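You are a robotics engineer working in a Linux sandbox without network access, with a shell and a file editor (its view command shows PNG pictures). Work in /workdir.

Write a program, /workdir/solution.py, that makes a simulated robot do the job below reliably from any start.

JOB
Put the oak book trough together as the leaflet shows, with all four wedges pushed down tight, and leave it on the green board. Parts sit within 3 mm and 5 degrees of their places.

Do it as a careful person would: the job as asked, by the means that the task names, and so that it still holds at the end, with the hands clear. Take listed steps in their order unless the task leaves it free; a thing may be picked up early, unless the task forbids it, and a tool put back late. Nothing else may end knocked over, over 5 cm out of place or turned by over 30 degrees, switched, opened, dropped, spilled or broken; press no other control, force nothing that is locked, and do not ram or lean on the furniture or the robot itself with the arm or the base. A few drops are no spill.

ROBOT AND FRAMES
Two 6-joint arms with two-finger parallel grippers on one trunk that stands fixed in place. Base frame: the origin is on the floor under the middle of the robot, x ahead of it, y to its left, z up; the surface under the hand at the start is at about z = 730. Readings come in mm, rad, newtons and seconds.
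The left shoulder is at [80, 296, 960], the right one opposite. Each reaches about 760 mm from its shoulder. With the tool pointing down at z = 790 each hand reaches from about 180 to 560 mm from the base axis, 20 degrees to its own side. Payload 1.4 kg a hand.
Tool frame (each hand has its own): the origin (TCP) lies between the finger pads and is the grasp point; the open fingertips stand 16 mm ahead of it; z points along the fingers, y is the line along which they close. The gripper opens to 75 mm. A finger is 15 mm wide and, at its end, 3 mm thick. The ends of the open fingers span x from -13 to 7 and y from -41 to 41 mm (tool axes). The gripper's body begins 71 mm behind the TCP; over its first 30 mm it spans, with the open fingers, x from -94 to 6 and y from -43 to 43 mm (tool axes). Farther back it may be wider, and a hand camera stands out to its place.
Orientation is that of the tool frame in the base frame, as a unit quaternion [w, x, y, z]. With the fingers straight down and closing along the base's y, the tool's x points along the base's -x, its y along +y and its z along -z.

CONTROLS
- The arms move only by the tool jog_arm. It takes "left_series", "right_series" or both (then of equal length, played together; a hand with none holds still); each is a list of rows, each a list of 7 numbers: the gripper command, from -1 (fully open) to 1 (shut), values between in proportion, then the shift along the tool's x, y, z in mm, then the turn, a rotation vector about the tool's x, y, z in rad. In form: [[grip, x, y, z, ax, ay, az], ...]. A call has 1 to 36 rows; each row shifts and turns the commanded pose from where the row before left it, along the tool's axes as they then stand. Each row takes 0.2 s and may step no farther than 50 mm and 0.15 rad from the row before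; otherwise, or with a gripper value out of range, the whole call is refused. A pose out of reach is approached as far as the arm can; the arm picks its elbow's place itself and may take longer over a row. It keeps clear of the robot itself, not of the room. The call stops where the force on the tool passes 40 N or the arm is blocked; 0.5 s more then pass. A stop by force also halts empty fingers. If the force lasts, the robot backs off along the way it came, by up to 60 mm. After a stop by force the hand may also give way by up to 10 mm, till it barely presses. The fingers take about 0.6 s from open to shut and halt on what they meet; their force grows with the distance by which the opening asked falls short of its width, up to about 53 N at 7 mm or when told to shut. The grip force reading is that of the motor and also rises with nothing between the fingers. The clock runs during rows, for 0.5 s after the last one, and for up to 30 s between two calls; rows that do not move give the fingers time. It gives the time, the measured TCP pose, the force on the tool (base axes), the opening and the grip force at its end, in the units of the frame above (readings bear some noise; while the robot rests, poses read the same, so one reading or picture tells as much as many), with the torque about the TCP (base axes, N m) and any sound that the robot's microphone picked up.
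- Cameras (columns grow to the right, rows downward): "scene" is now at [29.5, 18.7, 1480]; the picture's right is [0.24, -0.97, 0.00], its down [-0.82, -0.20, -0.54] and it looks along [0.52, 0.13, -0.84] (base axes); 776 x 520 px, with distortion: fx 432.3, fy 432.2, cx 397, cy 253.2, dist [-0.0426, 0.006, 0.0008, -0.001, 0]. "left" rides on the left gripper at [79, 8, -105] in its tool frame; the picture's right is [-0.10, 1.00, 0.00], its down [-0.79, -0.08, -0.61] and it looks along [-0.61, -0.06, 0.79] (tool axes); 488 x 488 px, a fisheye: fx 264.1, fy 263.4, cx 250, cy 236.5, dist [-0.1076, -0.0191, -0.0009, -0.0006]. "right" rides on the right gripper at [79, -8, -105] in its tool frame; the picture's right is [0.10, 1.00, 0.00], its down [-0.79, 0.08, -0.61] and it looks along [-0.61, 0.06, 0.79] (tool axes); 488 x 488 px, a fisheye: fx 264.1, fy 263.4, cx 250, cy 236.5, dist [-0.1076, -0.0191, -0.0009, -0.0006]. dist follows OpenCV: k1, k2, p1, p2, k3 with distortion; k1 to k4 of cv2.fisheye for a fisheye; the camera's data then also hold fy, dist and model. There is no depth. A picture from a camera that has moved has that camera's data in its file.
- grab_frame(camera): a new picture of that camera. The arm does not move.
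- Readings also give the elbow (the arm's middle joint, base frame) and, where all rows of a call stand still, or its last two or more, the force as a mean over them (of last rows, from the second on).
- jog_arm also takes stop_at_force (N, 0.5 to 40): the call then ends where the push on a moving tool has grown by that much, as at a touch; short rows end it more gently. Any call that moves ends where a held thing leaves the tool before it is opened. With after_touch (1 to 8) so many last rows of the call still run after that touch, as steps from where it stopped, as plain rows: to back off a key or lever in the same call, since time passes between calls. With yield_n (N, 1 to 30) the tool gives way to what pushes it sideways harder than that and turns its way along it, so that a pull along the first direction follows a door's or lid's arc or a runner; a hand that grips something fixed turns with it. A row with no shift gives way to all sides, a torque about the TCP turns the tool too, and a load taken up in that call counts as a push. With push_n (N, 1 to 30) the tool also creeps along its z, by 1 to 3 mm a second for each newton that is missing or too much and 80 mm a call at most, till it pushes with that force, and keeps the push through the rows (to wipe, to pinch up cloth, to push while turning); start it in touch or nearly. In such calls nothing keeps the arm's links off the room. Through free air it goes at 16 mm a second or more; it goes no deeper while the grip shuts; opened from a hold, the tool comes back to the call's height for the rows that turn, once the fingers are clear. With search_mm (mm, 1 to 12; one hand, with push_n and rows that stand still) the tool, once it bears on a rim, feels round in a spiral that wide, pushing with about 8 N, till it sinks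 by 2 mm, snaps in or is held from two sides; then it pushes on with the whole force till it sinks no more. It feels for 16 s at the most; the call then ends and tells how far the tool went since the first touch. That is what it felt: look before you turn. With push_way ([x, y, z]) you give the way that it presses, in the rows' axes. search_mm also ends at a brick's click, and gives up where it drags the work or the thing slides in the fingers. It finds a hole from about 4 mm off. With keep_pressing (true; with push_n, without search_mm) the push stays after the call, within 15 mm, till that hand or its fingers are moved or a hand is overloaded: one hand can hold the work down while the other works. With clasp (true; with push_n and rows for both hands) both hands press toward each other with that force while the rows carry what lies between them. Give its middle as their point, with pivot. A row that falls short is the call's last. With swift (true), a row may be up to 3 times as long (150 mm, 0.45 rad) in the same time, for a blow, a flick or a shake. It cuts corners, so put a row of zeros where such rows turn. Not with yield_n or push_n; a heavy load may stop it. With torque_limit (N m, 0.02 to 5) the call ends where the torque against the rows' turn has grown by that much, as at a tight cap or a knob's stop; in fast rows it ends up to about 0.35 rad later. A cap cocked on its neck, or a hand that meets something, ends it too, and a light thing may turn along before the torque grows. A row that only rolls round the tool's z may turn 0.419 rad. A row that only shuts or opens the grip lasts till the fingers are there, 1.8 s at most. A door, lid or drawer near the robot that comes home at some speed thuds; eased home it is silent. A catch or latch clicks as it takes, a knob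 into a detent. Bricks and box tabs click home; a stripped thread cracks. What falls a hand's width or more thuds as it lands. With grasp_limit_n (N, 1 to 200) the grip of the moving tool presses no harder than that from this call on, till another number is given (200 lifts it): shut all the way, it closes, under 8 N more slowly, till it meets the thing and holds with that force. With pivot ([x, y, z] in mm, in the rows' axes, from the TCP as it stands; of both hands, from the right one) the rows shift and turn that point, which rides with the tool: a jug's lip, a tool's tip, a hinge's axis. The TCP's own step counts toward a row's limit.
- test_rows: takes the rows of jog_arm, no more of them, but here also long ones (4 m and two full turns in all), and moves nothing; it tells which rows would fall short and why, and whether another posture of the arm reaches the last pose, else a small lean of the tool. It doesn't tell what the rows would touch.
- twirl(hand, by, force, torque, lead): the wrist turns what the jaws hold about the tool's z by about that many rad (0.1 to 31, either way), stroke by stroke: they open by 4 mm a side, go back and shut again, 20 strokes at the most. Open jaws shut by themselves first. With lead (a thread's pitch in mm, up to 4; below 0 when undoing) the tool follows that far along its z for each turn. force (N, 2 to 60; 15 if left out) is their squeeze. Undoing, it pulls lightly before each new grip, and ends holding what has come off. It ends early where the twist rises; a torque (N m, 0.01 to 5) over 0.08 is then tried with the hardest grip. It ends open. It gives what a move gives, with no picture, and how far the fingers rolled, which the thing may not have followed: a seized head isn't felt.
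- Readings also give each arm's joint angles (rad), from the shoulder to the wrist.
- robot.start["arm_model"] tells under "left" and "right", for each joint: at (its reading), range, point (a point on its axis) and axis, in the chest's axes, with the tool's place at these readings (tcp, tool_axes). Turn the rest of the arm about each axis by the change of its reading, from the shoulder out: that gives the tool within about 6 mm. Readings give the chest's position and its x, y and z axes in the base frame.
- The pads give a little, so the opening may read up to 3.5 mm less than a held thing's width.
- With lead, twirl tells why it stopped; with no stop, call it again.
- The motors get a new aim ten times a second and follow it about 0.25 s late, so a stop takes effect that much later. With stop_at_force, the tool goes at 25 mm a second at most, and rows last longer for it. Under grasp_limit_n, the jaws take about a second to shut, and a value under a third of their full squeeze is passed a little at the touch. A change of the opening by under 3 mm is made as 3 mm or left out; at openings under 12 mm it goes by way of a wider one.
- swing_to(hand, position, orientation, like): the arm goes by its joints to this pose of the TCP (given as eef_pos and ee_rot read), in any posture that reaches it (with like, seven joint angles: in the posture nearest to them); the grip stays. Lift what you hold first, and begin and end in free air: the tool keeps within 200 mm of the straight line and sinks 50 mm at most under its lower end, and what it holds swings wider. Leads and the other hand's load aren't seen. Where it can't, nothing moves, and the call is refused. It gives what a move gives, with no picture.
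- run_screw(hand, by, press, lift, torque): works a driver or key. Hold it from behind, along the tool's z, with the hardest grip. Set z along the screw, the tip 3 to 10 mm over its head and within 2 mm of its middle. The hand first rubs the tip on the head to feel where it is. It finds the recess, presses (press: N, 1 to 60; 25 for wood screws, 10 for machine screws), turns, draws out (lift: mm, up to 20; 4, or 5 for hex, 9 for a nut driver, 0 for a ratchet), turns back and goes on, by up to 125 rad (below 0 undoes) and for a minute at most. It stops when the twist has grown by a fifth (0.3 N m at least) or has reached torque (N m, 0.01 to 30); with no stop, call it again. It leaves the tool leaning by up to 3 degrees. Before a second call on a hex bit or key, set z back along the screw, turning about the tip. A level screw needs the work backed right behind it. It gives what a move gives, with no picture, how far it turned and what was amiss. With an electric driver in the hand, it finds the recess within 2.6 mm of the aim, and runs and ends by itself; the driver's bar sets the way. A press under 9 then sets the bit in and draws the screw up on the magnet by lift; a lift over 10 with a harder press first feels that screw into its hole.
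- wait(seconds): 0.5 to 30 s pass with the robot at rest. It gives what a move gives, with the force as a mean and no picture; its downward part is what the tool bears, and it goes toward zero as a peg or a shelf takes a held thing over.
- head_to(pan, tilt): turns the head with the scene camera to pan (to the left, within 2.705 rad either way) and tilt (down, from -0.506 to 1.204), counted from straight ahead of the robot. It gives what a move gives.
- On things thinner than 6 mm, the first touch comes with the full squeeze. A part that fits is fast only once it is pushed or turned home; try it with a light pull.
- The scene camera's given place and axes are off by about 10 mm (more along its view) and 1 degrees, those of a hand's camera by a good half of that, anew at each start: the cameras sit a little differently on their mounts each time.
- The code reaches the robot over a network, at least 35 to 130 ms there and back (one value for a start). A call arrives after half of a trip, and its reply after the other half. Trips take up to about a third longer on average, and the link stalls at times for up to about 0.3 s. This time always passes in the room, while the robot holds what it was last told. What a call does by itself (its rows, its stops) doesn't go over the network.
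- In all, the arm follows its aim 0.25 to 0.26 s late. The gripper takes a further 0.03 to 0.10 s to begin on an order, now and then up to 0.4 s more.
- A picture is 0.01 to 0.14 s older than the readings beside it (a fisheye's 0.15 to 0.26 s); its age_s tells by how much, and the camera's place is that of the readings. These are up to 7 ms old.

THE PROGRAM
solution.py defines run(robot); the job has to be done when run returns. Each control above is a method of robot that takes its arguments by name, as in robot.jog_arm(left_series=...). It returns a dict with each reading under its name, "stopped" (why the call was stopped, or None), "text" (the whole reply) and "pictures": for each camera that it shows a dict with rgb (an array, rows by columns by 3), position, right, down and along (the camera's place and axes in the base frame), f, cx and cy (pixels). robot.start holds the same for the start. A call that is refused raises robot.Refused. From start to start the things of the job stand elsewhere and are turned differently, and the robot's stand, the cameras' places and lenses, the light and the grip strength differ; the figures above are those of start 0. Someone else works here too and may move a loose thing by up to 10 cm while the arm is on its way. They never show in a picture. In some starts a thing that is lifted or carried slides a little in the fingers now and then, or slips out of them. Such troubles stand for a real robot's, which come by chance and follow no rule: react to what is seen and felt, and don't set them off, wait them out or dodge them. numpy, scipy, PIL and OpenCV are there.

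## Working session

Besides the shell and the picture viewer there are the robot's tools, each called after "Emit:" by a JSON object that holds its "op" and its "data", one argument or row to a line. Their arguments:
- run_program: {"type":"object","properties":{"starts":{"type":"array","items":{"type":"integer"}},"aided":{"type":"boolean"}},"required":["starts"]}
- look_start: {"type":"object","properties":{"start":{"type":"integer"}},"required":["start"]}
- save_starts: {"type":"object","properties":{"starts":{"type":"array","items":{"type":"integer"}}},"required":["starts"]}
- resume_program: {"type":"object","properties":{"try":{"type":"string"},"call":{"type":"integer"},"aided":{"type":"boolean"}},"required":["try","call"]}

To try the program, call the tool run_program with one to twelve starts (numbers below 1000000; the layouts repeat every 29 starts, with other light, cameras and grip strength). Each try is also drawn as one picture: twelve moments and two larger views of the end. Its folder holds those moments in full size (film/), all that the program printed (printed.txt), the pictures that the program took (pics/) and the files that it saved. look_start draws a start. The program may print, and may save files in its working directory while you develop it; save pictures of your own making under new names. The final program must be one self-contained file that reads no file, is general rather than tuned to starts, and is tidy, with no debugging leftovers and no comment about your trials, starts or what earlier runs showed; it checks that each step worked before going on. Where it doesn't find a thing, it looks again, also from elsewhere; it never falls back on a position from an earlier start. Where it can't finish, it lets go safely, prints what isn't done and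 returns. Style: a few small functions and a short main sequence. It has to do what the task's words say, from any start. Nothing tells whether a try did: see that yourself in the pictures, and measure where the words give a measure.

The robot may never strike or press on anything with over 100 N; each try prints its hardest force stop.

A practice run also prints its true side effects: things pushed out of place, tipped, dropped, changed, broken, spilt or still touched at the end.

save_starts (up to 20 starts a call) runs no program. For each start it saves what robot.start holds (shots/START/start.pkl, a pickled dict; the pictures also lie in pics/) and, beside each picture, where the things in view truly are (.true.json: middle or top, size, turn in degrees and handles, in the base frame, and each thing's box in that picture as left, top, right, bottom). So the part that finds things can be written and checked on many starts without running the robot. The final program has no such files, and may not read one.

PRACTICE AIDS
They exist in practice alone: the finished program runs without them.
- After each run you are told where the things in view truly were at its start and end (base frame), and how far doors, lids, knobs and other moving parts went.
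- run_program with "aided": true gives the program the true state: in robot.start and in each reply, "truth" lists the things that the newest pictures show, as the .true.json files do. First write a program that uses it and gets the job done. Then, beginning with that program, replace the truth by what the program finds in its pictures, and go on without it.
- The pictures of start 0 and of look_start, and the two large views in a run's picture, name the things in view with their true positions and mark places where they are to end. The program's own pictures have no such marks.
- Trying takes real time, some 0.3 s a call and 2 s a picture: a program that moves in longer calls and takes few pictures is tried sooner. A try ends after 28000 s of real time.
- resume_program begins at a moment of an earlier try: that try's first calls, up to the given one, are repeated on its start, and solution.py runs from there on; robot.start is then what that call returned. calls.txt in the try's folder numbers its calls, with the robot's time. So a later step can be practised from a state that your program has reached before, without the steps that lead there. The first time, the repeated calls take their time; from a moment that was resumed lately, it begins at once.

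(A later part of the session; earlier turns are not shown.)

```bash
cd /workdir && cat src/e_hand.py src/f_bench.py
```

```text
# ---------------------------------------------------------------- the hands

FRICTION = np.array([7, 23, 18, 10, 14, 9]) * 1e-3
JITTER = np.array([1.2, 3, 3.5, 1.7, 1.3, 1.5]) * 1e-3
STIFFNESS = np.array([80, 80, 80, 10, 10, 10]) * 1e3
SUBSETS = [np.flatnonzero(s) for s in itertools.product((0, 1), repeat=6)][1:]


class Trouble(Exception):
    """A step did not go as it should."""


def read_pose(reply, side):
    w, x, y, z = reply[side + "_ee_rot"]
    return pose(reply[side + "_eef_pos"], Rotation.from_quat([x, y, z, w]).as_matrix())


class Hand(Thing):
    """An arm with its gripper and camera. Its pose is the true one, as far as the pictures have shown it."""

    def __init__(self, robot, side):
        super().__init__(side + " hand", read_pose(robot.start, side))
        self.robot, self.side, self.sign = robot, side, SIDES[side]
        self.attach(None, 6, 2)
        self.camera = Thing(side, camera_pose(robot.start["pictures"][side]))
        self.camera.attach(self, 4.5, 0.5)
        self.fingers = {s: Thing("finger", self.T, FINGERS[s], self) for s in (1, -1)}
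        self.palm = Thing("palm", self.T, PALM, self)
        self.aim, self.grip, self.load, self.standing = self.T, -1.0, None, False
        self.lead = np.array([FRICTION, FRICTION]) * 1.15
        self.bias, self.base, self.offsets = np.zeros(12), np.eye(4), np.zeros(6)
        self.doubt = np.diag(np.r_[[0.04] * 6, [12] * 3, [0.03] * 3]) ** 2
        self.update(robot.start)

    def update(self, reply):
        self.reply, self.opening = reply, reply[self.side + "_opening"]
        self.q = joints_for(self.side, read_pose(reply, self.side))[0]
        self.place(self.pose_at(self.q))
        for s, finger in self.fingers.items():
            finger.place(self.T @ shift(y=s * self.opening / 2))

    def pose_at(self, q):
        return self.base @ links(self.side, q + self.offsets)[-1]

    def joints(self, T):
        q, stretch = joints_for(self.side, inv(self.base) @ T)
        q = q - self.offsets
        return q, min(stretch, joints_for(self.side, links(self.side, q)[-1])[1])

    def jacobian(self, point, q):
        T = self.pose_at(q)
        return lever(point - T[:3, 3]) @ np.column_stack([gap(T, self.pose_at(q + 1e-4 * e)) / 1e-4 for e in np.eye(6)])

    def learn(self, unloaded):
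        """Takes in a measured pose: the arm's joint offsets and the lie of its base follow from it."""
        foot = shift(60, 300 * self.sign, 900)
        if unloaded:
            miss = gap(self.base @ links(self.side, self.q + self.bias[:6])[-1], self.T)
            H = np.hstack([self.jacobian(self.at, self.q), lever(self.at - foot[:3, 3])])
            gain = self.doubt @ H.T @ np.linalg.inv(H @ self.doubt @ H.T + np.diag([4.0] * 3 + [0.016] * 3) ** 2)
            self.bias += gain @ miss
            self.doubt -= gain @ H @ self.doubt
            self.base = moved(foot, self.bias[6:]) @ inv(foot)
        self.offsets = joints_for(self.side, inv(self.base) @ self.T)[0] - self.q

    def play(self, path):
        """Sends joint angles as rows, one every 0.2 s."""
        rows = []
        for q in path:
            for T in between(self.aim, links(self.side, q)[-1], 42):
                step, self.aim = inv(self.aim) @ T, T
                rows.append([self.grip, *step[:3, 3].tolist(), *rotvec(step).tolist()])
        for k in range(0, len(rows), 36):
            self.update(self.robot.jog_arm(**{self.side + "_series": rows[k:k + 36]}))
            why = self.reply["stopped"]
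            if why:
                self.relax()
                raise Trouble(f"the {self.name} was stopped: {why}")

    def relax(self):
        """Makes the arm's aim the pose where it stands."""
        self.aim = read_pose(self.reply, self.side)
        self.update(self.robot.swing_to(hand=self.side, position=self.reply[self.side + "_eef_pos"], orientation=self.reply[self.side + "_ee_rot"]))

    def droop(self, q):
        """How far the aim has to lie from these joint angles to bear the load; where it stands on the board, only to keep it upright."""
        if not self.load:
            return np.zeros(6)
        T = self.pose_at(q)
        loads = [(apply(T @ inv(self.T) @ p.T, p.shape.corners.mean(0)), WEIGHT[p.name]) for p in self.load.family()]
        if self.standing:
            loads.append(((T @ inv(self.T) @ self.load.T)[:3, 3], -1 - sum(w for _, w in loads)))
        J = self.jacobian(T[:3, 3], q)
        return sum(weight * (lever(point - T[:3, 3]) @ J)[2] for point, weight in loads) / STIFFNESS

    def sag(self, q):
        return (self.lead[0] - self.lead[1]) * 0.35 + self.droop(q)

    def follow(self, path):
        """Goes through joint angles, leading each joint by its friction, and rests at the last."""
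        steps = np.diff([self.q] + list(path), axis=0)
        rows = [q + self.sag(q) + 0.8 * FRICTION * np.tanh(step / 0.002) for q, step in zip(path, steps)]
        self.play(rows + [rows[-1], path[-1] + self.sag(path[-1])])

    def glide(self, T, step=12):
        self.follow([self.joints(P)[0] for P in between(self.T, T, step)])

    def nudge(self, T, point, weights):
        """One short pulse toward a nearby pose, on the joints that do it most surely. Gives whether it moved any."""
        J = weights @ self.jacobian(point, self.q)
        miss = weights @ lever(point - self.at) @ gap(self.T, T)
        doubt = 0.1 * np.sum(J ** 2, axis=0)
        options = [(miss @ miss, np.zeros(6))]
        for some in SUBSETS:
            step, part = np.zeros(6), J[:, some]
            step[some] = np.linalg.solve(part.T @ part + np.diag(doubt[some]), part.T @ miss)
            options.append((np.sum((J @ step - miss) ** 2) + doubt @ step ** 2 + np.sum((part * JITTER[some]) ** 2), step))
        step = min(options, key=lambda o: o[0])[1] * 1.1
        if not step.any():
            return False
        way, before = np.sign(step), self.q
        used = ((way < 0).astype(int), np.arange(6))
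        pulse = self.droop(before) + way * self.lead[used] + step + step.clip(-0.008, 0.008)
        self.play([before + np.where(way == 0, self.sag(before), pulse), before + step + self.sag(before)])
        made = (self.q - before) * way
        short = 0.7 * (np.abs(step) - made)
        self.lead[used] += np.abs(way) * np.where(made < 0.001, np.maximum(short, 0.002), short).clip(-0.008, 0.008)
        self.lead = self.lead.clip(0.3 * FRICTION, 2.5 * FRICTION)
        return True

    def settle(self, T, within=1.0, point=None, axis=None, turn=50, tries=8):
        """Nudges till the point that rides with the tool is within so many mm of where pose T has it.

        A miss along the given axis counts little; a turn of one radian counts as `turn` mm."""
        tip = apply(inv(self.T), self.at if point is None else point)
        weights = np.diag([1.0] * 3 + [turn] * 3)
        if axis is not None:
            weights[:3, :3] -= 0.6 * np.outer(axis, axis)
        for _ in range(tries):
            point = apply(self.T, tip)
            if norm(weights @ lever(point - self.at) @ gap(self.T, T)) < within or not self.nudge(T, point, weights):
                break

    def press(self, way, newtons):
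        """Pushes along a direction (base axes) for a moment."""
        rows = [[self.grip, 0, 0, 0, 0, 0, 0]] * 12
        self.update(self.robot.jog_arm(**{self.side + "_series": rows}, push_n=newtons, push_way=(way @ self.T[:3, :3]).tolist()))
        self.relax()

    def set_opening(self, mm):
        self.grip = float(np.clip(1 - mm / 37.5, -1, 1))
        self.update(self.robot.jog_arm(**{self.side + "_series": [[self.grip, 0, 0, 0, 0, 0, 0]] * 3}))

    def balls(self, T, opening):
        """Centres and radii of balls that stand for the gripper, camera, wrist and forearm at a tool pose."""
        elbow, forearm, wrist, _ = (self.base @ P for P in links(self.side, joints_for(self.side, inv(self.base) @ T)[0]))
        camera = apply(inv(self.T), self.camera.at)
        fingers = FINGER_POINTS + [0, opening / 2, 0]
        half = max(43, opening / 2 + 22) - 12
        palm = box(np.linspace(-85, -5, 5), np.linspace(-half, half, 5), (-76, -90))
        groups = [(apply(T, np.vstack([fingers, fingers * [1, -1, 1]])), 0), (apply(T, palm), 13),
                  (apply(T, box([-44], [0], (-115, -140))), 32), (apply(T, [camera - (0, 0, 6)]), 19),
                  (apply(T, np.linspace(camera, (-15, 0, -125), 6)), 6), ([wrist[:3, 3]], 44),
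                  (np.linspace(forearm[:3, 3], elbow[:3, 3], 6), 42)]
        return np.vstack([g for g, _ in groups]), np.concatenate([np.full(len(g), r) for g, r in groups])


# ---------------------------------------------------------------- the bench: what is where

POCKETS = (-60, -20, 20, 60)
LIES = {
    "shelf": [shift(z=9), shift(z=29) @ spin(Y, 90)],
    "rail": [shift(z=22), shift(z=9) @ spin(Y, 90)],
    "end": [np.eye(4), pose((0, 65, 9), X * np.pi / 2), pose((0, -65, 9), -X * np.pi / 2)],
    "block": [np.eye(4)],
    "wedge": [pose((-32, 0, 3.8), Y * np.pi / 2), pose((0, 32, 4.8), X * np.radians(86.8))],
}
# For each kind of joined part: the point that it turns about, how far it may stray between two looks, and its limits (mm, degrees).
TENON_PLAY = (0.2, 1, 0.2, 1, 0.3, 1), (-0.3, -60, -0.3, -4, -2, -4), (0.3, 0, 0.3, 4, 2, 4)
PLAY = {"shelf": ((0, 119, 0), *TENON_PLAY), "rail": ((0, 119, 0), *TENON_PLAY), "end": ((-21, 0, 39), *TENON_PLAY),
        "wedge": ((0, 0, 30), (0.3, 0.5, 1.5, 1.5, 0.7, 1), (-0.4, -2, -3, -6, -2, -3), (0.4, 2, 45, 6, 2, 3))}


def misfit(part, target, point=(0, 0, 0)):
    """How far a point of the part is from where the target pose has it, and its turn in degrees, in the target's axes."""
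    off = inv(target) @ part.T
    return np.r_[apply(off, point) - point, np.degrees(rotvec(off))]


class Bench:
    """The robot's hands and cameras, the board and the parts."""

    def __init__(self, robot):
        self.robot = robot
        self.left, self.right = self.hands = Hand(robot, "left"), Hand(robot, "right")
        self.head = Thing("scene", camera_pose(robot.start["pictures"]["scene"]))
        self.head.attach(None, 5, 0.5)
        self.board = Thing("board", shift(z=BOARD_Z), SHAPES["board"])
        self.parts, self.joints, self.pressed = [], {}, []

    def other(self, hand):
        return self.right if hand is self.left else self.left

    def short_of_home(self, part):
        """The part's misfit at its joint."""
        host, seat = self.joints[part]
        return misfit(part, host.T @ seat, PLAY[part.name][0])

    def view(self, camera):
        return View(self.robot.grab_frame(camera=camera.name)["pictures"][camera.name], camera)

    def blockers(self):
        return [t for hand in self.hands for t in (hand.palm, *hand.fingers.values())]

    def relink(self):
        """Hangs each part on what bears it: a hand, a part that it is joined to, or the board."""
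        loads = {hand.load: hand for hand in self.hands if hand.load}
        for part in self.parts:
            part.attach(None, 0, 0)
        hung = list(loads)
        for root in list(loads) + self.parts:
            if root in loads:
                root.attach(loads[root], (1.5, 0.4, 1.5), (0.7, 1.5, 0.7), loads[root].T)
            elif root in hung:
                continue
            else:
                root.rest()
                hung.append(root)
            chain = [root]
            for near in chain:
                for part, (host, seat) in self.joints.items():
                    far = {part: host, host: part}.get(near)
                    if far and far not in hung:
                        point, stray, *limits = PLAY[part.name]
                        frame = host.T @ seat @ pose(point)
                        off = self.short_of_home(part).clip(*limits)
                        motion = frame @ pose(off[:3], np.radians(off[3:])) @ inv(part.T @ pose(point))
                        far.place((motion if far is part else inv(motion)) @ far.T)
                        far.attach(near, stray[:3], stray[3:], frame)
                        hung.append(far)
                        chain.append(far)

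    def look(self, *hands):
        """Takes pictures with the hands' cameras and brings the poses of these hands and of the parts in line with them."""
        views = [self.view(hand.camera) for hand in hands]
        self.relink()
        movers = [h for h in self.hands if h in hands or h.load]
        free = sorted(movers + self.parts, key=lambda t: len(t.lineage()))

        def explain(start, scale=1, reaches=FINE, stray=None):
            for thing, (T, *_) in start.items():
                thing.place(T)
            if stray:
                others = [p for p in self.parts if p not in stray.family()]
                fit(views, [p for p in self.parts if p not in others], {stray: stray.freedom(8)}, others + self.blockers(), COARSE + FINE)
            share = fit(views, [self.board] + self.parts, {t: t.freedom(scale) for t in free}, self.blockers(), reaches)
            return share, {t: (t.T, t.found, t.in_view) for t in free}
        before = {t: (t.T,) for t in free}
        share, best = explain(before)
        if share < 0.85:
            share, best = max((share, best), explain(before, 2.5, COARSE + FINE), key=lambda r: r[0])
        for part in free:
            if best[part][2] > 30 and best[part][1] < 0.85:
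                other_share, other = explain(best, 1, FINE[2:], part)
                if other[part][1] > best[part][1] + 0.05 and other_share > share and other[part][2] > 0.7 * best[part][2]:
                    share, best = other_share, other
        for thing, (T, thing.found, thing.in_view) in best.items():
            thing.place(T)
        for hand in movers:
            hand.learn(hand in hands and share > 0.8 and not hand.load)
        return share


def plane_map(view, colour, centre, blockers):
    """How well each spot on the board's plane, 2 mm apart, shows a material; what is known to hide it counts as not."""
    corner = np.array([centre[0] - 400, centre[1] - 700, BOARD_Z])
    spots = corner + 2.0 * np.stack([*np.mgrid[:400, :700], np.zeros((400, 700))], -1)
    pixels, inside = view.project(spots)
    like = (likeness(view.sample(pixels), colour) * inside).astype(np.float32)
    eye = view.camera.at
    for thing in blockers:
        for corners in thing.shape.pieces:
            points = apply(thing.T, corners)
            if points[:, 2].max() < eye[2] - 10:
                flat = eye + (points - eye) * ((eye[2] - BOARD_Z) / (eye[2] - points[:, 2:]))
                cv2.fillConvexPoly(like, cv2.convexHull(((flat - corner)[:, 1::-1] / 2).round().astype(np.int32)), 0)
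    return cv2.GaussianBlur(like, (0, 0), 0.8), corner


def guesses(view, shape, lie, like, corner, region):
    """The likeliest poses of a shape that lies in the given way, by its outline in a plane map."""
    eye, some = view.camera.at, slice(None, None, max(1, len(shape.points) // 110))
    middle = apply(lie, shape.corners.mean(0))

    def at(points, values=like):
        flat = eye[:2] + (points[..., :2] - eye[:2]) * ((eye[2] - BOARD_Z) / (eye[2] - points[..., 2:]))
        cells = ((flat - corner[:2]) / 2 + 0.5).astype(int)
        return values[cells[..., 0].clip(0, like.shape[0] - 1), cells[..., 1].clip(0, like.shape[1] - 1)]
    places = region + [0, 0, middle[2]]
    places = places[(at(places) > 0.5) & (at(places, cv2.blur(like, (61, 61))) < 0.85)]
    results = []
    for yaw in np.arange(0, 360, 600 / np.ptp(shape.corners, axis=0).max()):
        T = spin(Z, yaw) @ pose(-middle) @ lie
        likely = places[at(places[:, None] + 0.8 * apply(T, shape.corners[::2])).mean(1) > 0.6]
        points, a, b = apply(T, shape.points[some]), shape.side_a[some] @ T[:3, :3].T, shape.side_b[some] @ T[:3, :3].T
        outline = ((eye - likely) @ a.T > 0) != ((eye - likely) @ b.T > 0)
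        edge = likely[:, None] + points
        score = ((at(edge - 2.5 * (a + b)) - at(edge + 3.5 * (a + b))) * outline).sum(1) / outline.sum(1)
        results += [(score[k], pose(likely[k]) @ T) for k in np.argsort(-score)[:20]]
    best = []
    for score, T in sorted(results, key=lambda r: -r[0])[:200]:
        if len(best) < 4 and all(np.abs(apply(T, shape.corners) - apply(B, shape.corners)).max() > 15 for _, B in best):
            best.append((score, T))
    return best


def search(bench, view, part, lies):
    """Looks for a part all over the board and round it. Gives whether it was found."""
    known = [p for p in bench.parts if p not in part.family()] + bench.blockers()
    like, corner = plane_map(view, part.shape.colour, bench.board.at, known)
    region = apply(bench.board.T, box(np.arange(-168, 170, 4), np.arange(-400, 402, 4), [0]))
    best, before = (0, part.T), part.T
    for score, T in sorted((g for lie in lies for g in guesses(view, part.shape, lie, like, corner, region)), key=lambda g: -g[0])[:5]:
        part.place(T)
        part.rest()
        share = fit([view], [part], {part: part.freedom(3)}, known, (6, 4, 3, 2, 2))
        best = max(best, (share + score if part.in_view > 12 else 0, part.T), key=lambda b: b[0])
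    part.place(best[1] if best[0] > 1.1 else before)
    return best[0] > 1.1


def find_board(bench, view):
    like, corner = plane_map(view, "green", (480, 0), [])
    results = []
    for yaw in range(-30, 31, 2):
        stencil = np.zeros((360, 480), np.float32)
        for grow, value in ((25, -1), (0, 1)):
            corners = apply(spin(Z, yaw), box((-165 - grow, 165 + grow), (-380 - grow, 380 + grow), [0]))
            cv2.fillConvexPoly(stencil, cv2.convexHull((corners[:, 1::-1] / 2 + (240, 180)).astype(np.int32)), value)
        score = cv2.filter2D(like, -1, stencil, borderType=cv2.BORDER_CONSTANT) / (stencil > 0).sum()
        cell = np.unravel_index(score.argmax(), score.shape)
        results.append((score.max(), pose(corner + 2 * np.r_[cell, 0]) @ spin(Z, yaw)))
    score, T = max(results, key=lambda r: r[0])
    bench.board.place(T)
    bench.board.rest()
    freedom = {bench.board: bench.board.freedom(20), bench.head: bench.head.freedom(2)}
    return score > 0.4 and fit([view], [bench.board], freedom, bench.blockers(), (16,) + FINE) > 0.5


def calibrate_camera(bench, hand, view):
    """Finds how the camera sits on the gripper from the fingers in its picture."""
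    seeds = [hand.T @ pose(off) @ inv(hand.T) @ hand.camera.T for off in (0 * X, 7 * X, -7 * X, 7 * Z, -7 * Z, 6 * Y, -6 * Y)]
    return best_fit([view], list(hand.fingers.values()), hand.camera, seeds, 1, [hand.palm], enough=0.92)


def locate_hand(bench, hand):
    """Finds the hand's true pose from the board and the parts, with no good first guess."""
    view = bench.view(hand.camera)
    if calibrate_camera(bench, hand, view) < 0.6:
        return False
    turns = [np.zeros(3)] + [s * 0.07 * axis for axis in (Y, X, Z) for s in (1, -1)]
    seeds = [moved(hand.T, np.r_[0, 0, 0, turn]) for turn in turns]
    if best_fit([view], [bench.board] + bench.parts, hand, seeds, 2.5, bench.blockers()) < 0.6:
        return False
    hand.learn(True)
    return True
```

```bash
cd /workdir && cat src/g_move.py src/h_grip.py src/i_join.py
```

```text
# ---------------------------------------------------------------- moving about

# Room that is left to the leaflet behind the board and to other things beside it, in the board's axes.
SURROUNDS = Shape([box((190, 600), (-900, 900), (0, 280)), box((100, 600), (-900, -515), (0, 220))], pitch=50)
DETOURS = sorted(box((0, -50, -120), (0, 45, 110), (0, 30, 70, 120, 190)), key=norm)


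def clearance(bench, hand, T, opening=None, skip=(), alone=False):
    """The smallest gap (mm) between anything else and the hand with what it carries, at tool pose T."""
    centres, radii = hand.balls(T, hand.opening if opening is None else opening)
    parts = [p for p in bench.parts if p not in skip]
    carried = [p for p in parts if p in hand.family()]
    for part in carried:
        points = apply(T @ inv(hand.T) @ part.T, part.shape.points[::7])
        centres, radii = np.vstack([centres, points]), np.r_[radii, np.zeros(len(points))]
    gaps = [(centres[:, 2] - np.where(radii > 0, radii, -12)).min() - BOARD_Z, (SURROUNDS.distance(apply(inv(bench.board.T), centres)) - radii).min()]
    gaps += [(p.shape.distance(apply(inv(p.T), centres)) - radii).min() for p in parts if p not in carried]
    if not alone:
        other = bench.other(hand)
        theirs, their_radii = other.balls(other.T, other.opening)
        gaps.append((cdist(centres, theirs) - radii[:, None] - their_radii).min() - 5)
    return min(gaps)


def ease(bench, hand, poses, opening=None, skip=()):
    """Ratings of the hand's reach and room at these poses: 1 or more is ample, below 0 it cannot be there."""
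    yield from (hand.joints(T)[1] / 0.25 for T in poses)
    yield from (clearance(bench, hand, T, opening, skip, True) / 10 for T in poses)


def choose(options, ratings):
    """The first of the options whose ratings are all ample, else the one whose worst is best; and that rating."""
    best = None, -np.inf
    for option in options:
        worst = 1
        for rating in ratings(option):
            worst = min(worst, rating)
            if worst < best[1] + 0.05:
                break
        else:
            best = option, worst
            if worst > 0.95:
                break
    return best


def detours(hand, T):
    """Joint angles at pose T and round it: nearer to the robot, out to the hand's own side and higher up."""
    around = [hand.joints(pose(offset * (1, hand.sign, 1)) @ T)[0] for offset in DETOURS]
    return around[:1] + [q.clip(LOW + (0.1, 0.1, 0.62, 0.1, 0.1, 0.1), HIGH - 0.1) for q in around[1:]]


def leg(hand, start, end):
    """Joint angles from one posture to another, a row's step apart."""
    change = gap(hand.pose_at(start), hand.pose_at(end))
    count = int(max(norm(change[:3]) / 25, norm(change[3:]) / 0.09, np.abs(end - start).max() / 0.08) + 0.99)
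    return list(np.linspace(start, end, count + 1)[1:])


def travel(bench, hand, goal):
    """Takes the hand to a pose by the shortest way that is free."""
    if hand.joints(goal)[1] < 0:
        raise Trouble(f"the {hand.name} cannot reach its place")
    ends = [(P[:3, 3], clearance(bench, hand, P)) for P in (hand.T, goal)]
    least = min(5, *(room for _, room in ends)) - 3
    stops = detours(hand, hand.T) + detours(hand, goal)
    places, last = np.array([hand.pose_at(q)[:3, 3] for q in stops]), len(DETOURS)

    def rate(i, j):
        path = [stops[i]] + leg(hand, stops[i], stops[j])
        halves = [q for a, b in zip(path, path[1:]) for q in ((a + b) / 2, b)]
        for P in map(hand.pose_at, halves[2::5] + halves):
            wanted = min(20, *(room + 0.3 * norm(P[:3, 3] - at) - 2 for at, room in ends))
            yield (clearance(bench, hand, P) - least) / (wanted - least)
    worst = functools.cache(lambda i, j: min(rate(i, j), default=1))
    routes = sorted(([0, i, last + j, last] for i in range(last) for j in range(last)), key=lambda r: norm(np.diff(places[r], axis=0), axis=1).sum())
    route, rating = choose(routes, lambda r: itertools.chain([worst(*r[:2]), worst(*r[2:])], rate(*r[1:3])))
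    if rating < 0:
        raise Trouble(f"the {hand.name} has no free way")
    hand.follow([q for i, j in zip(route, route[1:]) for q in leg(hand, stops[i], stops[j])] or [hand.q])


def make_way(bench, hand, goal):
    """Moves the hand aside where the other hand, with its load, would come too near it at that goal."""
    other = bench.other(hand)
    now = other.T

    def ratings(q):
        for T in (goal, now):
            other.place(T)
            room = clearance(bench, hand, hand.pose_at(q))
            other.place(now)
            yield room / 20
    travel(bench, hand, hand.pose_at(choose(detours(hand, hand.T), ratings)[0]))


def park(bench, hand):
    travel(bench, hand, shift(290, 440 * hand.sign, 1000) @ tool(-45 * hand.sign, 25))


def survey(bench):
    """Finds the board, the parts and the hands."""
    for hand in bench.hands:
        hand.glide(shift(z=1000 - hand.at[2]) @ hand.T, 25)
        park(bench, hand)
    view = bench.view(bench.head)
    if not find_board(bench, view):
        raise Trouble("the green board was not found")
    for name in ("shelf", "rail", "end", "end", "block"):
        part = Thing(name, np.eye(4), SHAPES[name])
        if not search(bench, view, part, LIES[name][:1]):
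            raise Trouble(f"a {name} was not found")
        bench.parts.append(part)
    bench.shelf, bench.rail, *ends, bench.block = bench.parts
    bench.ends = sorted(ends, key=lambda end: -end.at[1])
    for part in (bench.shelf, bench.rail, bench.block):
        if part.T[1, 1] < 0:
            part.place(part.T @ spin(Z, 180))
    bench.wedges = [Thing("wedge", bench.block.T @ shift(x, 0, 5), SHAPES["wedge"]) for x in POCKETS]
    bench.joints = {wedge: (bench.block, shift(x, 0, 5)) for wedge, x in zip(bench.wedges, POCKETS)}
    bench.parts += bench.wedges
    bench.relink()
    things = [bench.board] + bench.parts
    fit([view], things, {t: t.freedom(2) for t in things + [bench.head]}, bench.blockers(), FINE[2:])
    for hand in bench.hands:
        if not locate_hand(bench, hand):
            raise Trouble(f"the {hand.name}'s camera does not make out the board")
    bench.block_home = bench.block.T


# ---------------------------------------------------------------- taking, carrying and letting go

WIDTH = {"shelf": 58, "rail": 18, "end": 18, "block": 44, "wedge": 7.6}
ROOM = {"shelf": 8.5, "rail": 11, "end": 14, "block": 12, "wedge": 7}


def grasps(hand, part):
    """Tool poses, in the part's axes, in which the hand can hold it."""
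    if part.name == "end":
        return [shift(-18, 0, 98) @ tool(0, pitch) for pitch in (35, 20, 50)]
    if part.name == "block":
        return [shift(-55, 0, 24) @ tool(0, pitch) for pitch in (30, 15, 45)]
    steep = (30, 40, 15) if part.name == "shelf" else (40, 25, 10)
    return [shift(0, hand.sign * y, 9) @ tool(-90 * hand.sign, pitch) for y in (25, 50) for pitch in steep]


def best_grasp(bench, hand, part, T):
    """The easiest grasp on the part, were it at pose T, and its rating."""
    opening = WIDTH[part.name] + 2 * ROOM[part.name]
    return choose(grasps(hand, part), lambda g: ease(bench, hand, [T @ g @ shift(z=-back) for back in (0, 30, 65)], opening, part.family()))


def off_by(hand, T):
    miss = gap(hand.T, T)
    return norm(np.r_[miss[:3], 50 * miss[3:]])


def take(bench, hand, part, grasp):
    """Closes the hand on a part; `grasp` is the tool's pose in the part's axes."""
    hand.set_opening(WIDTH[part.name] + 2 * ROOM[part.name])
    travel(bench, hand, part.T @ grasp @ shift(z=-65))
    for back in (25, 0, 0, 0, 0):
        bench.look(hand)
        if part.found < 0.5:
            raise Trouble(f"the {part.name} is not where it was")
        goal = part.T @ grasp @ shift(z=-back)
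        if off_by(hand, goal) < (1.5 if part.name == "wedge" else 2.5):
            break
        if off_by(hand, goal) > 12:
            hand.glide(goal @ shift(z=-3))
        hand.settle(goal, 3 if back else 1 if part.name == "wedge" else 1.5)
    hand.set_opening(0)
    if abs(hand.opening + 1 - WIDTH[part.name]) > 3:
        raise Trouble(f"the {hand.name} missed the {part.name}")
    hand.load, hand.standing = part, True
    bench.relink()


def carry_to(hand, T):
    """The tool pose that brings the hand's load to pose T."""
    return T @ inv(hand.load.T) @ hand.T


def check_hold(hand):
    part = hand.load
    if hand.opening < WIDTH[part.name] - 4.5 or part.found < 0.4:
        raise Trouble(f"the {hand.name} has lost the {part.name}")


def lift(bench, hand, mm):
    hand.standing = False
    hand.glide(shift(z=mm) @ hand.T, 8)
    bench.look(hand)
    check_hold(hand)


def release(bench, hand):
    """Opens the hand and draws it back."""
    part, hand.load = hand.load, None
    hand.follow([hand.q])
    hand.set_opening(WIDTH[part.name] + 2 * ROOM[part.name])
    bench.relink()
    hand.glide(hand.T @ shift(z=-45))
    bench.look(hand)


def corners_of(bench, part, T):
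    """The corners of a part and of what hangs on it, were it at pose T."""
    return np.vstack([apply(T @ inv(part.T) @ p.T, p.shape.corners) for p in part.family() if p in bench.parts])


def resting(bench, part, T):
    """Pose T, tipped about its x axis till a bar that sticks out of it touches the board too."""
    if bench.shelf not in part.family()[1:]:
        return T
    edge = T @ shift(y=-END_HALF)
    _, y, z = apply(inv(edge), corners_of(bench, part, T)).T
    return edge @ pose(turn=X * np.min(z[y < -100] / -y[y < -100])) @ inv(edge) @ T


def on_board(bench, points):
    return (np.abs(apply(inv(bench.board.T), points)[:, :2]) < (162, 375)).all()


def spots(bench, part, yaws):
    """Places on the board for a part: where it is, then the others from the nearest on."""
    places = [bench.board.T @ shift(x, y) @ spin(Z, yaw) for x in range(-90, 91, 15) for y in range(-340, 261, 20) for yaw in yaws]
    places.sort(key=lambda T: norm(T[:2, 3] - part.at[:2]) + 3 * abs(heading(inv(part.T) @ T)))
    return [T for T in [flat(part.T)] + places if on_board(bench, corners_of(bench, part, T))]


def flat(T):
    return shift(*T[:2, 3], BOARD_Z) @ spin(Z, heading(T))


def stand(bench, hand, T):
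    """Sets the load on the board at pose T and keeps hold of it."""
    if not hand.standing or norm(hand.load.at - T[:3, 3]) > 5:
        if hand.standing:
            lift(bench, hand, 8)
        travel(bench, hand, shift(z=7) @ carry_to(hand, T))
        bench.look(hand)
        hand.glide(shift(z=1) @ carry_to(hand, T), 3)
        hand.standing = True
    hand.glide(carry_to(hand, T), 3)
    bench.look(hand)


def put_down(bench, hand, T):
    stand(bench, hand, T)
    if bench.shelf in hand.load.family()[1:]:
        stand(bench, hand, resting(bench, hand.load, flat(hand.load.T)))
    release(bench, hand)


def fetch(bench, hand, part):
    """Takes a part; the other hand first brings it nearer where this one cannot reach it."""
    if hand.load is part:
        return
    helper = bench.other(hand)
    if best_grasp(bench, hand, part, part.T)[1] < 0.4 and not helper.load:
        take(bench, helper, part, best_grasp(bench, helper, part, part.T)[0])

        def ratings(T):
            yield from ease(bench, helper, [carry_to(helper, T)], helper.opening + 17)
            yield 1.3 * best_grasp(bench, hand, part, T)[1]
        put_down(bench, helper, choose([T @ shift(z=part.at[2] - BOARD_Z) for T in spots(bench, part, (0, -12, -24))], ratings)[0])
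        park(bench, helper)
    take(bench, hand, part, best_grasp(bench, hand, part, part.T)[0])


# ---------------------------------------------------------------- tenons into mortises

ENTRY = TIP - SHOULDER


def seat_of(kind):
    """Where a bar or the right end sits, in the axes of the left end."""
    if kind == "end":
        return shift(y=-2 * (SHOULDER + END_HALF))
    return shift(MORTISE[kind][0], -SHOULDER - END_HALF, MORTISE[kind][1])


def feed(bench, hand, target, nose, axis, within, eyes):
    """Leads the nose of the hand's load into its hole. `target(depth)` is the load's pose that many mm in, along its axis."""
    part = hand.load

    def aim(depth, tries, aside=0):
        goal = carry_to(hand, target(depth) @ shift(x=aside))
        hand.settle(goal, 0.8 * within[0], apply(part.T, nose), part.T[:3, :3] @ axis, 50 if part.name == "end" else 22, tries)

    def miss_at(depth):
        bench.look(*eyes)
        check_hold(hand)
        miss = misfit(part, target(depth), nose)
        if norm(miss[:3]) > 30:
            raise Trouble(f"the hole for the {part.name} is not where it was")
        return miss
    for _ in range(3):
        for _ in range(5):
            miss = miss_at(-3)
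            if (np.abs(miss) < within).all():
                break
            if norm(miss[:3]) > 8:
                hand.glide(carry_to(hand, target(-7)), 4)
            aim(-3, 6)
        lead = hand.lead.copy()
        aim(-0.5, 3)
        for aside in (0, 0, 1, -1):
            aim(3, 2, aside)
            aim(7, 2, aside)
            hand.lead = lead.copy()
            if miss_at(0)[:3] @ axis > 3:
                return
        hand.glide(carry_to(hand, target(-7)), 3)
    raise Trouble(f"the {part.name} does not enter")


def bring_together(bench, part):
    """With the part in the right hand and the left end in the left, takes both to where they can be joined and wedged."""
    (left, right), end = bench.hands, bench.ends[0]
    work = [p for p in bench.parts if p in end.family()]

    def lying(T):
        return T @ spin(X, -1) if part.name == "end" else resting(bench, end, T)

    def approach(T):
        way = [(0, 0), (0, 16 + ENTRY), (0, 40 + ENTRY)] + [(50, 40 + ENTRY), (100, 40 + ENTRY)] * (part.name == "rail")
        return [carry_to(right, lying(T) @ seat_of(part.name) @ shift(-x, -y)) for x, y in way]

    def ratings(T):
        yield 1 if on_board(bench, apply(T @ seat_of(part.name), part.shape.corners)) else -1
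        if part.name == "end":
            for kind in MORTISE:
                yield from ease(bench, right, wedge_poses(T @ seat_of(kind), kind, -1), 22, work + [part])
        else:
            yield from (max(r, 0.6) for r in ease(bench, left, wedge_poses(T @ spin(X, 6) @ seat_of(part.name), part.name, 1), 22, work + [part]))
        yield from ease(bench, right, approach(T), skip=work)
        yield from ease(bench, left, [carry_to(left, lying(T))], skip=[part])
    site, rating = choose(spots(bench, end, (0, -10, 10, -20)), ratings)
    if rating < 0:
        raise Trouble(f"there is no room to put the {part.name} on")
    make_way(bench, right, carry_to(left, lying(site)))
    stand(bench, left, lying(site))
    travel(bench, right, approach(flat(end.T))[1])


def join(bench, part):
    """Puts the shelf, the rail or the right end onto what the left hand holds by the left end."""
    (left, right), end = bench.hands, bench.ends[0]
    host = bench.shelf if part.name == "end" else end
    seat = seat_of(part.name) if host is end else inv(seat_of("shelf")) @ seat_of("end")
    nose = (0, TIP, 0) if host is end else (12, END_HALF, 72)

    def target(depth):
        return host.T @ seat @ shift(y=depth - ENTRY)
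    fetch(bench, right, part)
    if part not in bench.joints and right.standing:
        lift(bench, right, 8 if part.name == "end" else 25)
    fetch(bench, left, end)
    if part not in bench.joints:
        bring_together(bench, part)
        bench.look(left, right)
        right.glide(carry_to(right, target(-10)))
        feed(bench, right, target, nose, Y, (0.9, 2.5, 0.9, 2, 1.3, 2), bench.hands)
        right.glide(carry_to(right, target(30)), 5)
        bench.joints[part] = host, seat
    for beyond in (None, 3, 7, 10, 10):
        if beyond:
            right.glide(carry_to(right, target(ENTRY + beyond)), 5)
        bench.look(left, right)
        if bench.short_of_home(part)[1] > -0.8:
            break
    if part.name == "end":
        right.glide(shift(z=BOARD_Z - part.at[2]) @ right.T, 3)
    release(bench, right)
    if part.name == "end":
        release(bench, left)
```

```bash
cd /workdir && cat src/j_wedge.py src/z_main.py; cat dev/hooks.py dev/build.py
```

```text
# ---------------------------------------------------------------- wedges

TIGHT = 45.0
LOW_GRASP = shift(0, -7, 42.5) @ tool(-90, -45)
HEAD_GRASP = {1: shift(0, 8, 65) @ tool(-90, 55), -1: shift(0, -8, 61) @ tool(90, 55)}


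def slot_of(kind, side):
    """Where a tight wedge sits, in the bar's axes."""
    return shift(0, side * 135.35, TENON[kind][1]) @ spin(X, -3.2 * side) @ shift(z=-TIGHT)


def entering(kind, side, depth, short=0.0):
    """A wedge whose tip is so far down its slot, leaning away from the end, in the bar's axes."""
    return shift(0, side * (135.35 + short / 2), TENON[kind][1]) @ spin(X, -9 * side) @ shift(z=-depth)


def fingertips_on(side, pitch):
    """The tool's pose, in the wedge's axes, with the shut fingertips on its head."""
    return shift(0, side * 2, WEDGE_LENGTH) @ spin(X, -11 * side) @ tool(0, pitch) @ shift(z=-16)


def wedge_poses(T, kind, side):
    """The tool poses that it takes to wedge a bar that lies at pose T."""
    grasp = HEAD_GRASP[side]
    return [T @ entering(kind, side, -20) @ shift(y=25 * side) @ grasp, T @ entering(kind, side, 17) @ grasp @ shift(z=-45),
            T @ entering(kind, side, 17) @ grasp, T @ slot_of(kind, side) @ fingertips_on(side, 35)]


def wedge_in(bench, host, side):
    return next((w for w, (h, seat) in bench.joints.items() if w.name == "wedge" and h is host and seat[1, 3] * side > 0), None)


def move_block(bench, T):
    fetch(bench, bench.right, bench.block)
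    put_down(bench, bench.right, T)


def draw_wedge(bench, grasps_to_come):
    """The right hand draws the nearest wedge from the block; it first turns the block its way where it has to."""
    right, block = bench.right, bench.block
    wedges = [w for w in bench.wedges if bench.joints.get(w, [None])[0] is block]

    def ratings(T):
        for wedge, grasp in zip(wedges, grasps_to_come):
            P = T @ inv(block.T) @ wedge.T @ grasp
            yield from ease(bench, right, [P, P @ shift(z=-65), shift(z=40) @ P], 22, block.family())
    if min(ratings(block.T)) < 0.5:
        fetch(bench, right, block)
        place, _ = choose(spots(bench, block, (-8, -16, -24, -35, 0)),
                          lambda T: itertools.chain(ratings(T), ease(bench, right, [carry_to(right, T)], 68)))
        move_block(bench, place)
    take(bench, right, wedges[0], grasps_to_come[0])
    del bench.joints[wedges[0]]
    bench.relink()
    lift(bench, right, 40)


def lay_by(bench, bar):
    """The left hand lays the work down where it can get at the bar's left slot."""
    left, end = bench.left, bench.ends[0]

    def ratings(T):
        return ease(bench, left, wedge_poses(T @ inv(end.T) @ bar.T, bar.name, 1), 22, end.family())
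    if left.load is end or min(ratings(end.T)) < 0.2:
        fetch(bench, left, end)
        place, _ = choose(spots(bench, end, (0, 10, 20)), lambda T: itertools.chain(
            (1.5 * r for r in ratings(resting(bench, end, T))), ease(bench, left, [carry_to(left, resting(bench, end, T))])))
        put_down(bench, left, place)


def hand_over(bench, giver, taker, grasp):
    wedge = giver.load
    places = [bench.board.T @ shift(x, y, z) @ spin(Z, yaw) for z in (70, 110, 160) for yaw in (0, 20, -20)
              for x in (-40, 0, -80, 40, -130) for y in (-100, -60, -140, -20, -180, 20, 60, -220)]
    place, _ = choose(places, lambda T: itertools.chain(
        ease(bench, giver, [carry_to(giver, T), carry_to(giver, T) @ shift(z=-45)]),
        ease(bench, taker, [T @ grasp, T @ grasp @ shift(z=-65)], 22, [wedge])))
    travel(bench, giver, carry_to(giver, place))
    bench.look(giver)
    check_hold(giver)
    take(bench, taker, wedge, grasp)
    taker.standing = False
    release(bench, giver)


def set_wedge(bench, hand, bar):
    """Starts the wedge that the hand holds into the bar's slot on its side, and lets it slide down."""
    wedge, side = hand.load, hand.sign

    def target(depth):
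        return bar.T @ entering(bar.name, side, depth, -bench.short_of_home(bar if side > 0 else bench.ends[1])[1])
    travel(bench, hand, carry_to(hand, target(-20) @ shift(y=25 * side)))
    bench.look(hand)
    hand.glide(carry_to(hand, target(-10) @ shift(y=4 * side)), 6)
    feed(bench, hand, target, (0, 0, 0), -Z, (0.6, 1.2, 2, 3, 2.5, 2.5), [hand])
    hand.glide(carry_to(hand, target(17)), 3)
    bench.joints[wedge] = bar, slot_of(bar.name, side)
    wedge.place(bar.T @ slot_of(bar.name, side) @ shift(z=4))
    release(bench, hand)


def push_wedge(bench, hand, wedge):
    """Pushes a wedge down with the shut fingertips."""
    hand.set_opening(0)
    grasp, _ = choose([fingertips_on(hand.sign, pitch) for pitch in (20, 35, 50)],
                      lambda g: (hand.joints(wedge.T @ g @ shift(z=-back))[1] / 0.25 for back in (0, 35)))
    travel(bench, hand, wedge.T @ grasp @ shift(z=-35))
    bench.look(hand)
    for newtons in (10, 25):
        hand.glide(wedge.T @ grasp @ shift(z=-9), 5)
        bench.look(hand)
        hand.settle(wedge.T @ grasp @ shift(z=-3), 1.5)
        hand.press(-wedge.T[:3, 2], newtons)
        bench.look(hand)
        log('   pressed', newtons, 'tip', show(inv(wedge.T) @ hand.T @ shift(z=16))[:3], bench.short_of_home(wedge))
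        hand.glide(hand.T @ shift(z=-25), 6)
        bench.look(hand)
        log('   after', newtons, bench.short_of_home(wedge), bench.short_of_home(bench.shelf))
    bench.pressed.append(wedge)
    hand.glide(shift(z=25) @ hand.T)


def fasten(bench, hand, bar):
    """Wedges the bar on the hand's side."""
    left, right = bench.hands
    if not wedge_in(bench, bar, hand.sign):
        if not any(h.load in bench.wedges for h in bench.hands):
            draw_wedge(bench, [LOW_GRASP if side > 0 else HEAD_GRASP[side] for side in (1, -1)
                               for host in (bench.shelf, bench.rail) if not wedge_in(bench, host, side)])
        if hand.load not in bench.wedges:
            lay_by(bench, bar)
            hand_over(bench, right, left, HEAD_GRASP[1])
        set_wedge(bench, hand, bar)
    push_wedge(bench, hand, wedge_in(bench, bar, hand.sign))


# ---------------------------------------------------------------- the job


def open_steps(bench):
    """What is still to do, in the leaflet's order: words, function and arguments."""
    bars = bench.shelf, bench.rail
    for part, hand, wedged in ((bench.shelf, bench.left, bars[:1]), (bench.rail, bench.left, bars[1:]), (bench.ends[1], bench.right, bars)):
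        if part not in bench.joints or bench.short_of_home(part)[1] < -3.5:
            yield f"putting the {part.name} on", join, part
        for bar in wedged:
            if wedge_in(bench, bar, hand.sign) not in bench.pressed:
                yield f"wedging the {bar.name} on the {hand.side}", fasten, hand, bar
    if norm(bench.block.at - bench.block_home[:3, 3]) > 25 or abs(heading(inv(bench.block_home) @ bench.block.T)) > 18:
        yield "putting the wedge block back", move_block, bench.block_home


def get_clear(bench, hand):
    """Takes a hand away from the work. It keeps only what it holds in free air."""
    if hand.load and hand.opening < WIDTH[hand.load.name] - 4.5:
        hand.load = None
        bench.relink()
    if hand.load and (hand.standing or hand.load in bench.joints):
        release(bench, hand)
    elif not hand.load and hand.at[2] < 930:
        hand.set_opening(hand.opening + 14)
        hand.glide(hand.T @ shift(z=-40))
    park(bench, hand)


def recover(bench):
    """Clears the view and finds again what is not where it was thought to be."""
    for hand in (bench.right, bench.left):
        get_clear(bench, hand)
    view = bench.view(bench.head)
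    bench.relink()
    loose = [p for p in bench.parts if p.lineage()[-1] in bench.parts]
    fit([view], loose, {p: p.freedom(2) for p in loose}, bench.blockers() + [p for p in bench.parts if p not in loose], FINE[2:])
    log('  scene', [(p.name, round(p.found, 2), p.in_view) for p in loose])
    for part in loose:
        if not part.parent and part.found < 0.7 and not search(bench, view, part, LIES[part.name]):
            raise Trouble(f"the {part.name} was not found again")
    log('  scene', [(p.name, round(p.found, 2), show(p.T)) for p in loose])


def run(robot):
    bench = Bench(robot)
    try:
        survey(bench)
        troubles = 0
        for _ in range(20):
            steps = list(open_steps(bench))
            if not steps or troubles > 3:
                break
            _, step, *arguments = steps[0]
            try:
                step(bench, *arguments)
                checkpoint(bench, str(len(steps)))
            except Trouble as trouble:
                print(trouble)
                log('TROUBLE', trouble)
                troubles += 1
                recover(bench)
        for hand in bench.hands:
            park(bench, hand)
        print("left:", [s[0] for s in steps], [bench.short_of_home(p)[1:3] for p in bench.joints])
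    except (Trouble, robot.Refused) as trouble:
        print("Stopped:", trouble)
        log('STOPPED', trouble)


# ======== DEV HOOKS
import sys, pickle, time as _time, base64 as _b64
_count=[0]
_look=Bench.look; _view=Bench.view; _views=[]
def _v(self,camera):
    r=self.robot.grab_frame(camera=camera.name); v=View(r["pictures"][camera.name],camera); _views.append(v)
    tr=r.get('truth') or []
    for t in (tr['things'] if isinstance(tr,dict) else tr):
        k=t['name']; c=np.array(t.get('centre',t.get('top')),float); old=_TR.setdefault(k,[])
        if not any(norm(c-o)<0.6 for o in old[-12:]):
            old.append(c); print(_count[0],_now(self),k,c,t.get('size'),t.get('yaw'),file=_TL,flush=True)
    if camera.name=='scene': pickle.dump((encode(self,([],{})),[('scene',{**v.lens,'rgb':cv2.imencode('.png',v.lens['rgb'])[1]})]),open('s%03d.pkl'%_count[0],'wb'))
    return v
_TR={}; _TL=open('truth.txt','w')
Bench.view=_v
_LOG=open('log.txt','w')
def log(*a): print(*a,file=_LOG,flush=True)
def _dump(self,tag=''):
    for v in _views:
        im=overlay(v,[self.board]+self.parts,self.blockers(),2)
        if v.fisheye: im=im[::-1,::-1]
        cv2.imwrite('v%03d_%s.jpg'%(_count[0],v.camera.name),im[:,:,::-1],[1,85])
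    _views.clear(); _count[0]+=1
def _now(b): return max(h.reply['time_s'] for h in b.hands)
def _l(self,*hands,**k):
    b={h:h.T for h in self.hands}; state=encode(self,(hands,k)); t=_time.process_time(); s=_look(self,*hands,**k)
    pickle.dump((state,[(v.camera.name,{**v.lens,'rgb':cv2.imencode('.png',v.lens['rgb'])[1]}) for v in _views]),open('k%03d.pkl'%_count[0],'wb'))
    log('  look',_count[0],'t=%.0f'%_now(self),'(%.1fs)'%(_time.process_time()-t),'%.2f'%s,*[h.side[0]+str((gap(b[h],h.T)*[1,1,1,57,57,57]).round(1)) for h in hands],' '.join('%s%.2f/%d'%(p.name[0],p.found,p.in_view) for p in self.parts if p.in_view>10))
    _dump(self); return s
Bench.look=_l
def checkpoint(bench,name):
    bench.robot.wait(seconds=0.51)
    pickle.dump(encode(bench),open('cp_%s.pkl'%name,'wb'))
    log('checkpoint',name,'t=',_now(bench))
def restore(robot,blob):
    return decode(pickle.loads(_b64.b64decode(blob)),robot)[0]
_upd=Hand.update; _JL=open('joints.txt','w')
def _u(self,reply):
    _upd(self,reply); s=self.side
    print(s,reply['time_s'],*joints_for(s,self.aim)[0].round(5),*self.q.round(5),*reply[s+'_ft_force'],*reply[s+'_torque'],self.opening,reply[s+'_finger_force'],file=_JL,flush=True)
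    if 'text' in reply and any(w in reply['text'] for w in ('sound','click','thud','heard')): log('  SOUND',reply['time_s'],[l for l in reply['text'].split('\n') if any(w in l for w in ('sound','click','thud','heard'))])
Hand.update=_u
def _wrap(name):
    f=globals()[name]
    def g(*a,**k):
        log(name,*[x.name if isinstance(x,Thing) else x for x in a if isinstance(x,(Thing,int,float,str))]); return f(*a,**k)
    globals()[name]=g
for _n in ('take','lift','release','put_down','join','hand_over','lay_by','set_wedge','recover','park','fasten','draw_wedge','push_wedge','move_block','bring_together','feed'):
    if _n in globals(): _wrap(_n)
_choose=choose
def choose(o,r):
    t=_time.process_time(); x=_choose(o,r)
    if sys._getframe(2).f_code.co_name=='ratings' or (sys._getframe(1).f_code.co_name=='travel' and x[1]>0.9): return x
    log('  choose',sys._getframe(1).f_code.co_name,show(x[0]) if isinstance(x[0],np.ndarray) and x[0].shape==(4,4) else '','%.2f (%.1fs)'%(x[1],_time.process_time()-t)); return x
_misfit=misfit
def misfit(*a):
    m=_misfit(*a)
    if sys._getframe(1).f_code.co_name=='miss_at' or sys._getframe(2).f_code.co_name in('join',): log('    misfit',m)
    return m
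import sys,glob,base64
# build.py [test.py [checkpoint.pkl]] ; no args: the clean final program
src=''.join(open(f).read() for f in sorted(glob.glob('/workdir/src/[a-z]_*.py')))
if len(sys.argv)>1:
    src+='\n'+open('/workdir/dev/dbg.py').read()+open('/workdir/dev/hooks.py').read()
    if len(sys.argv)>2: src+='\nBLOB=%r\n'%base64.b64encode(open(sys.argv[2],'rb').read())
    src+=open(sys.argv[1]).read()
open('/workdir/solution.py','w').write(src); compile(src,'solution.py','exec')
```

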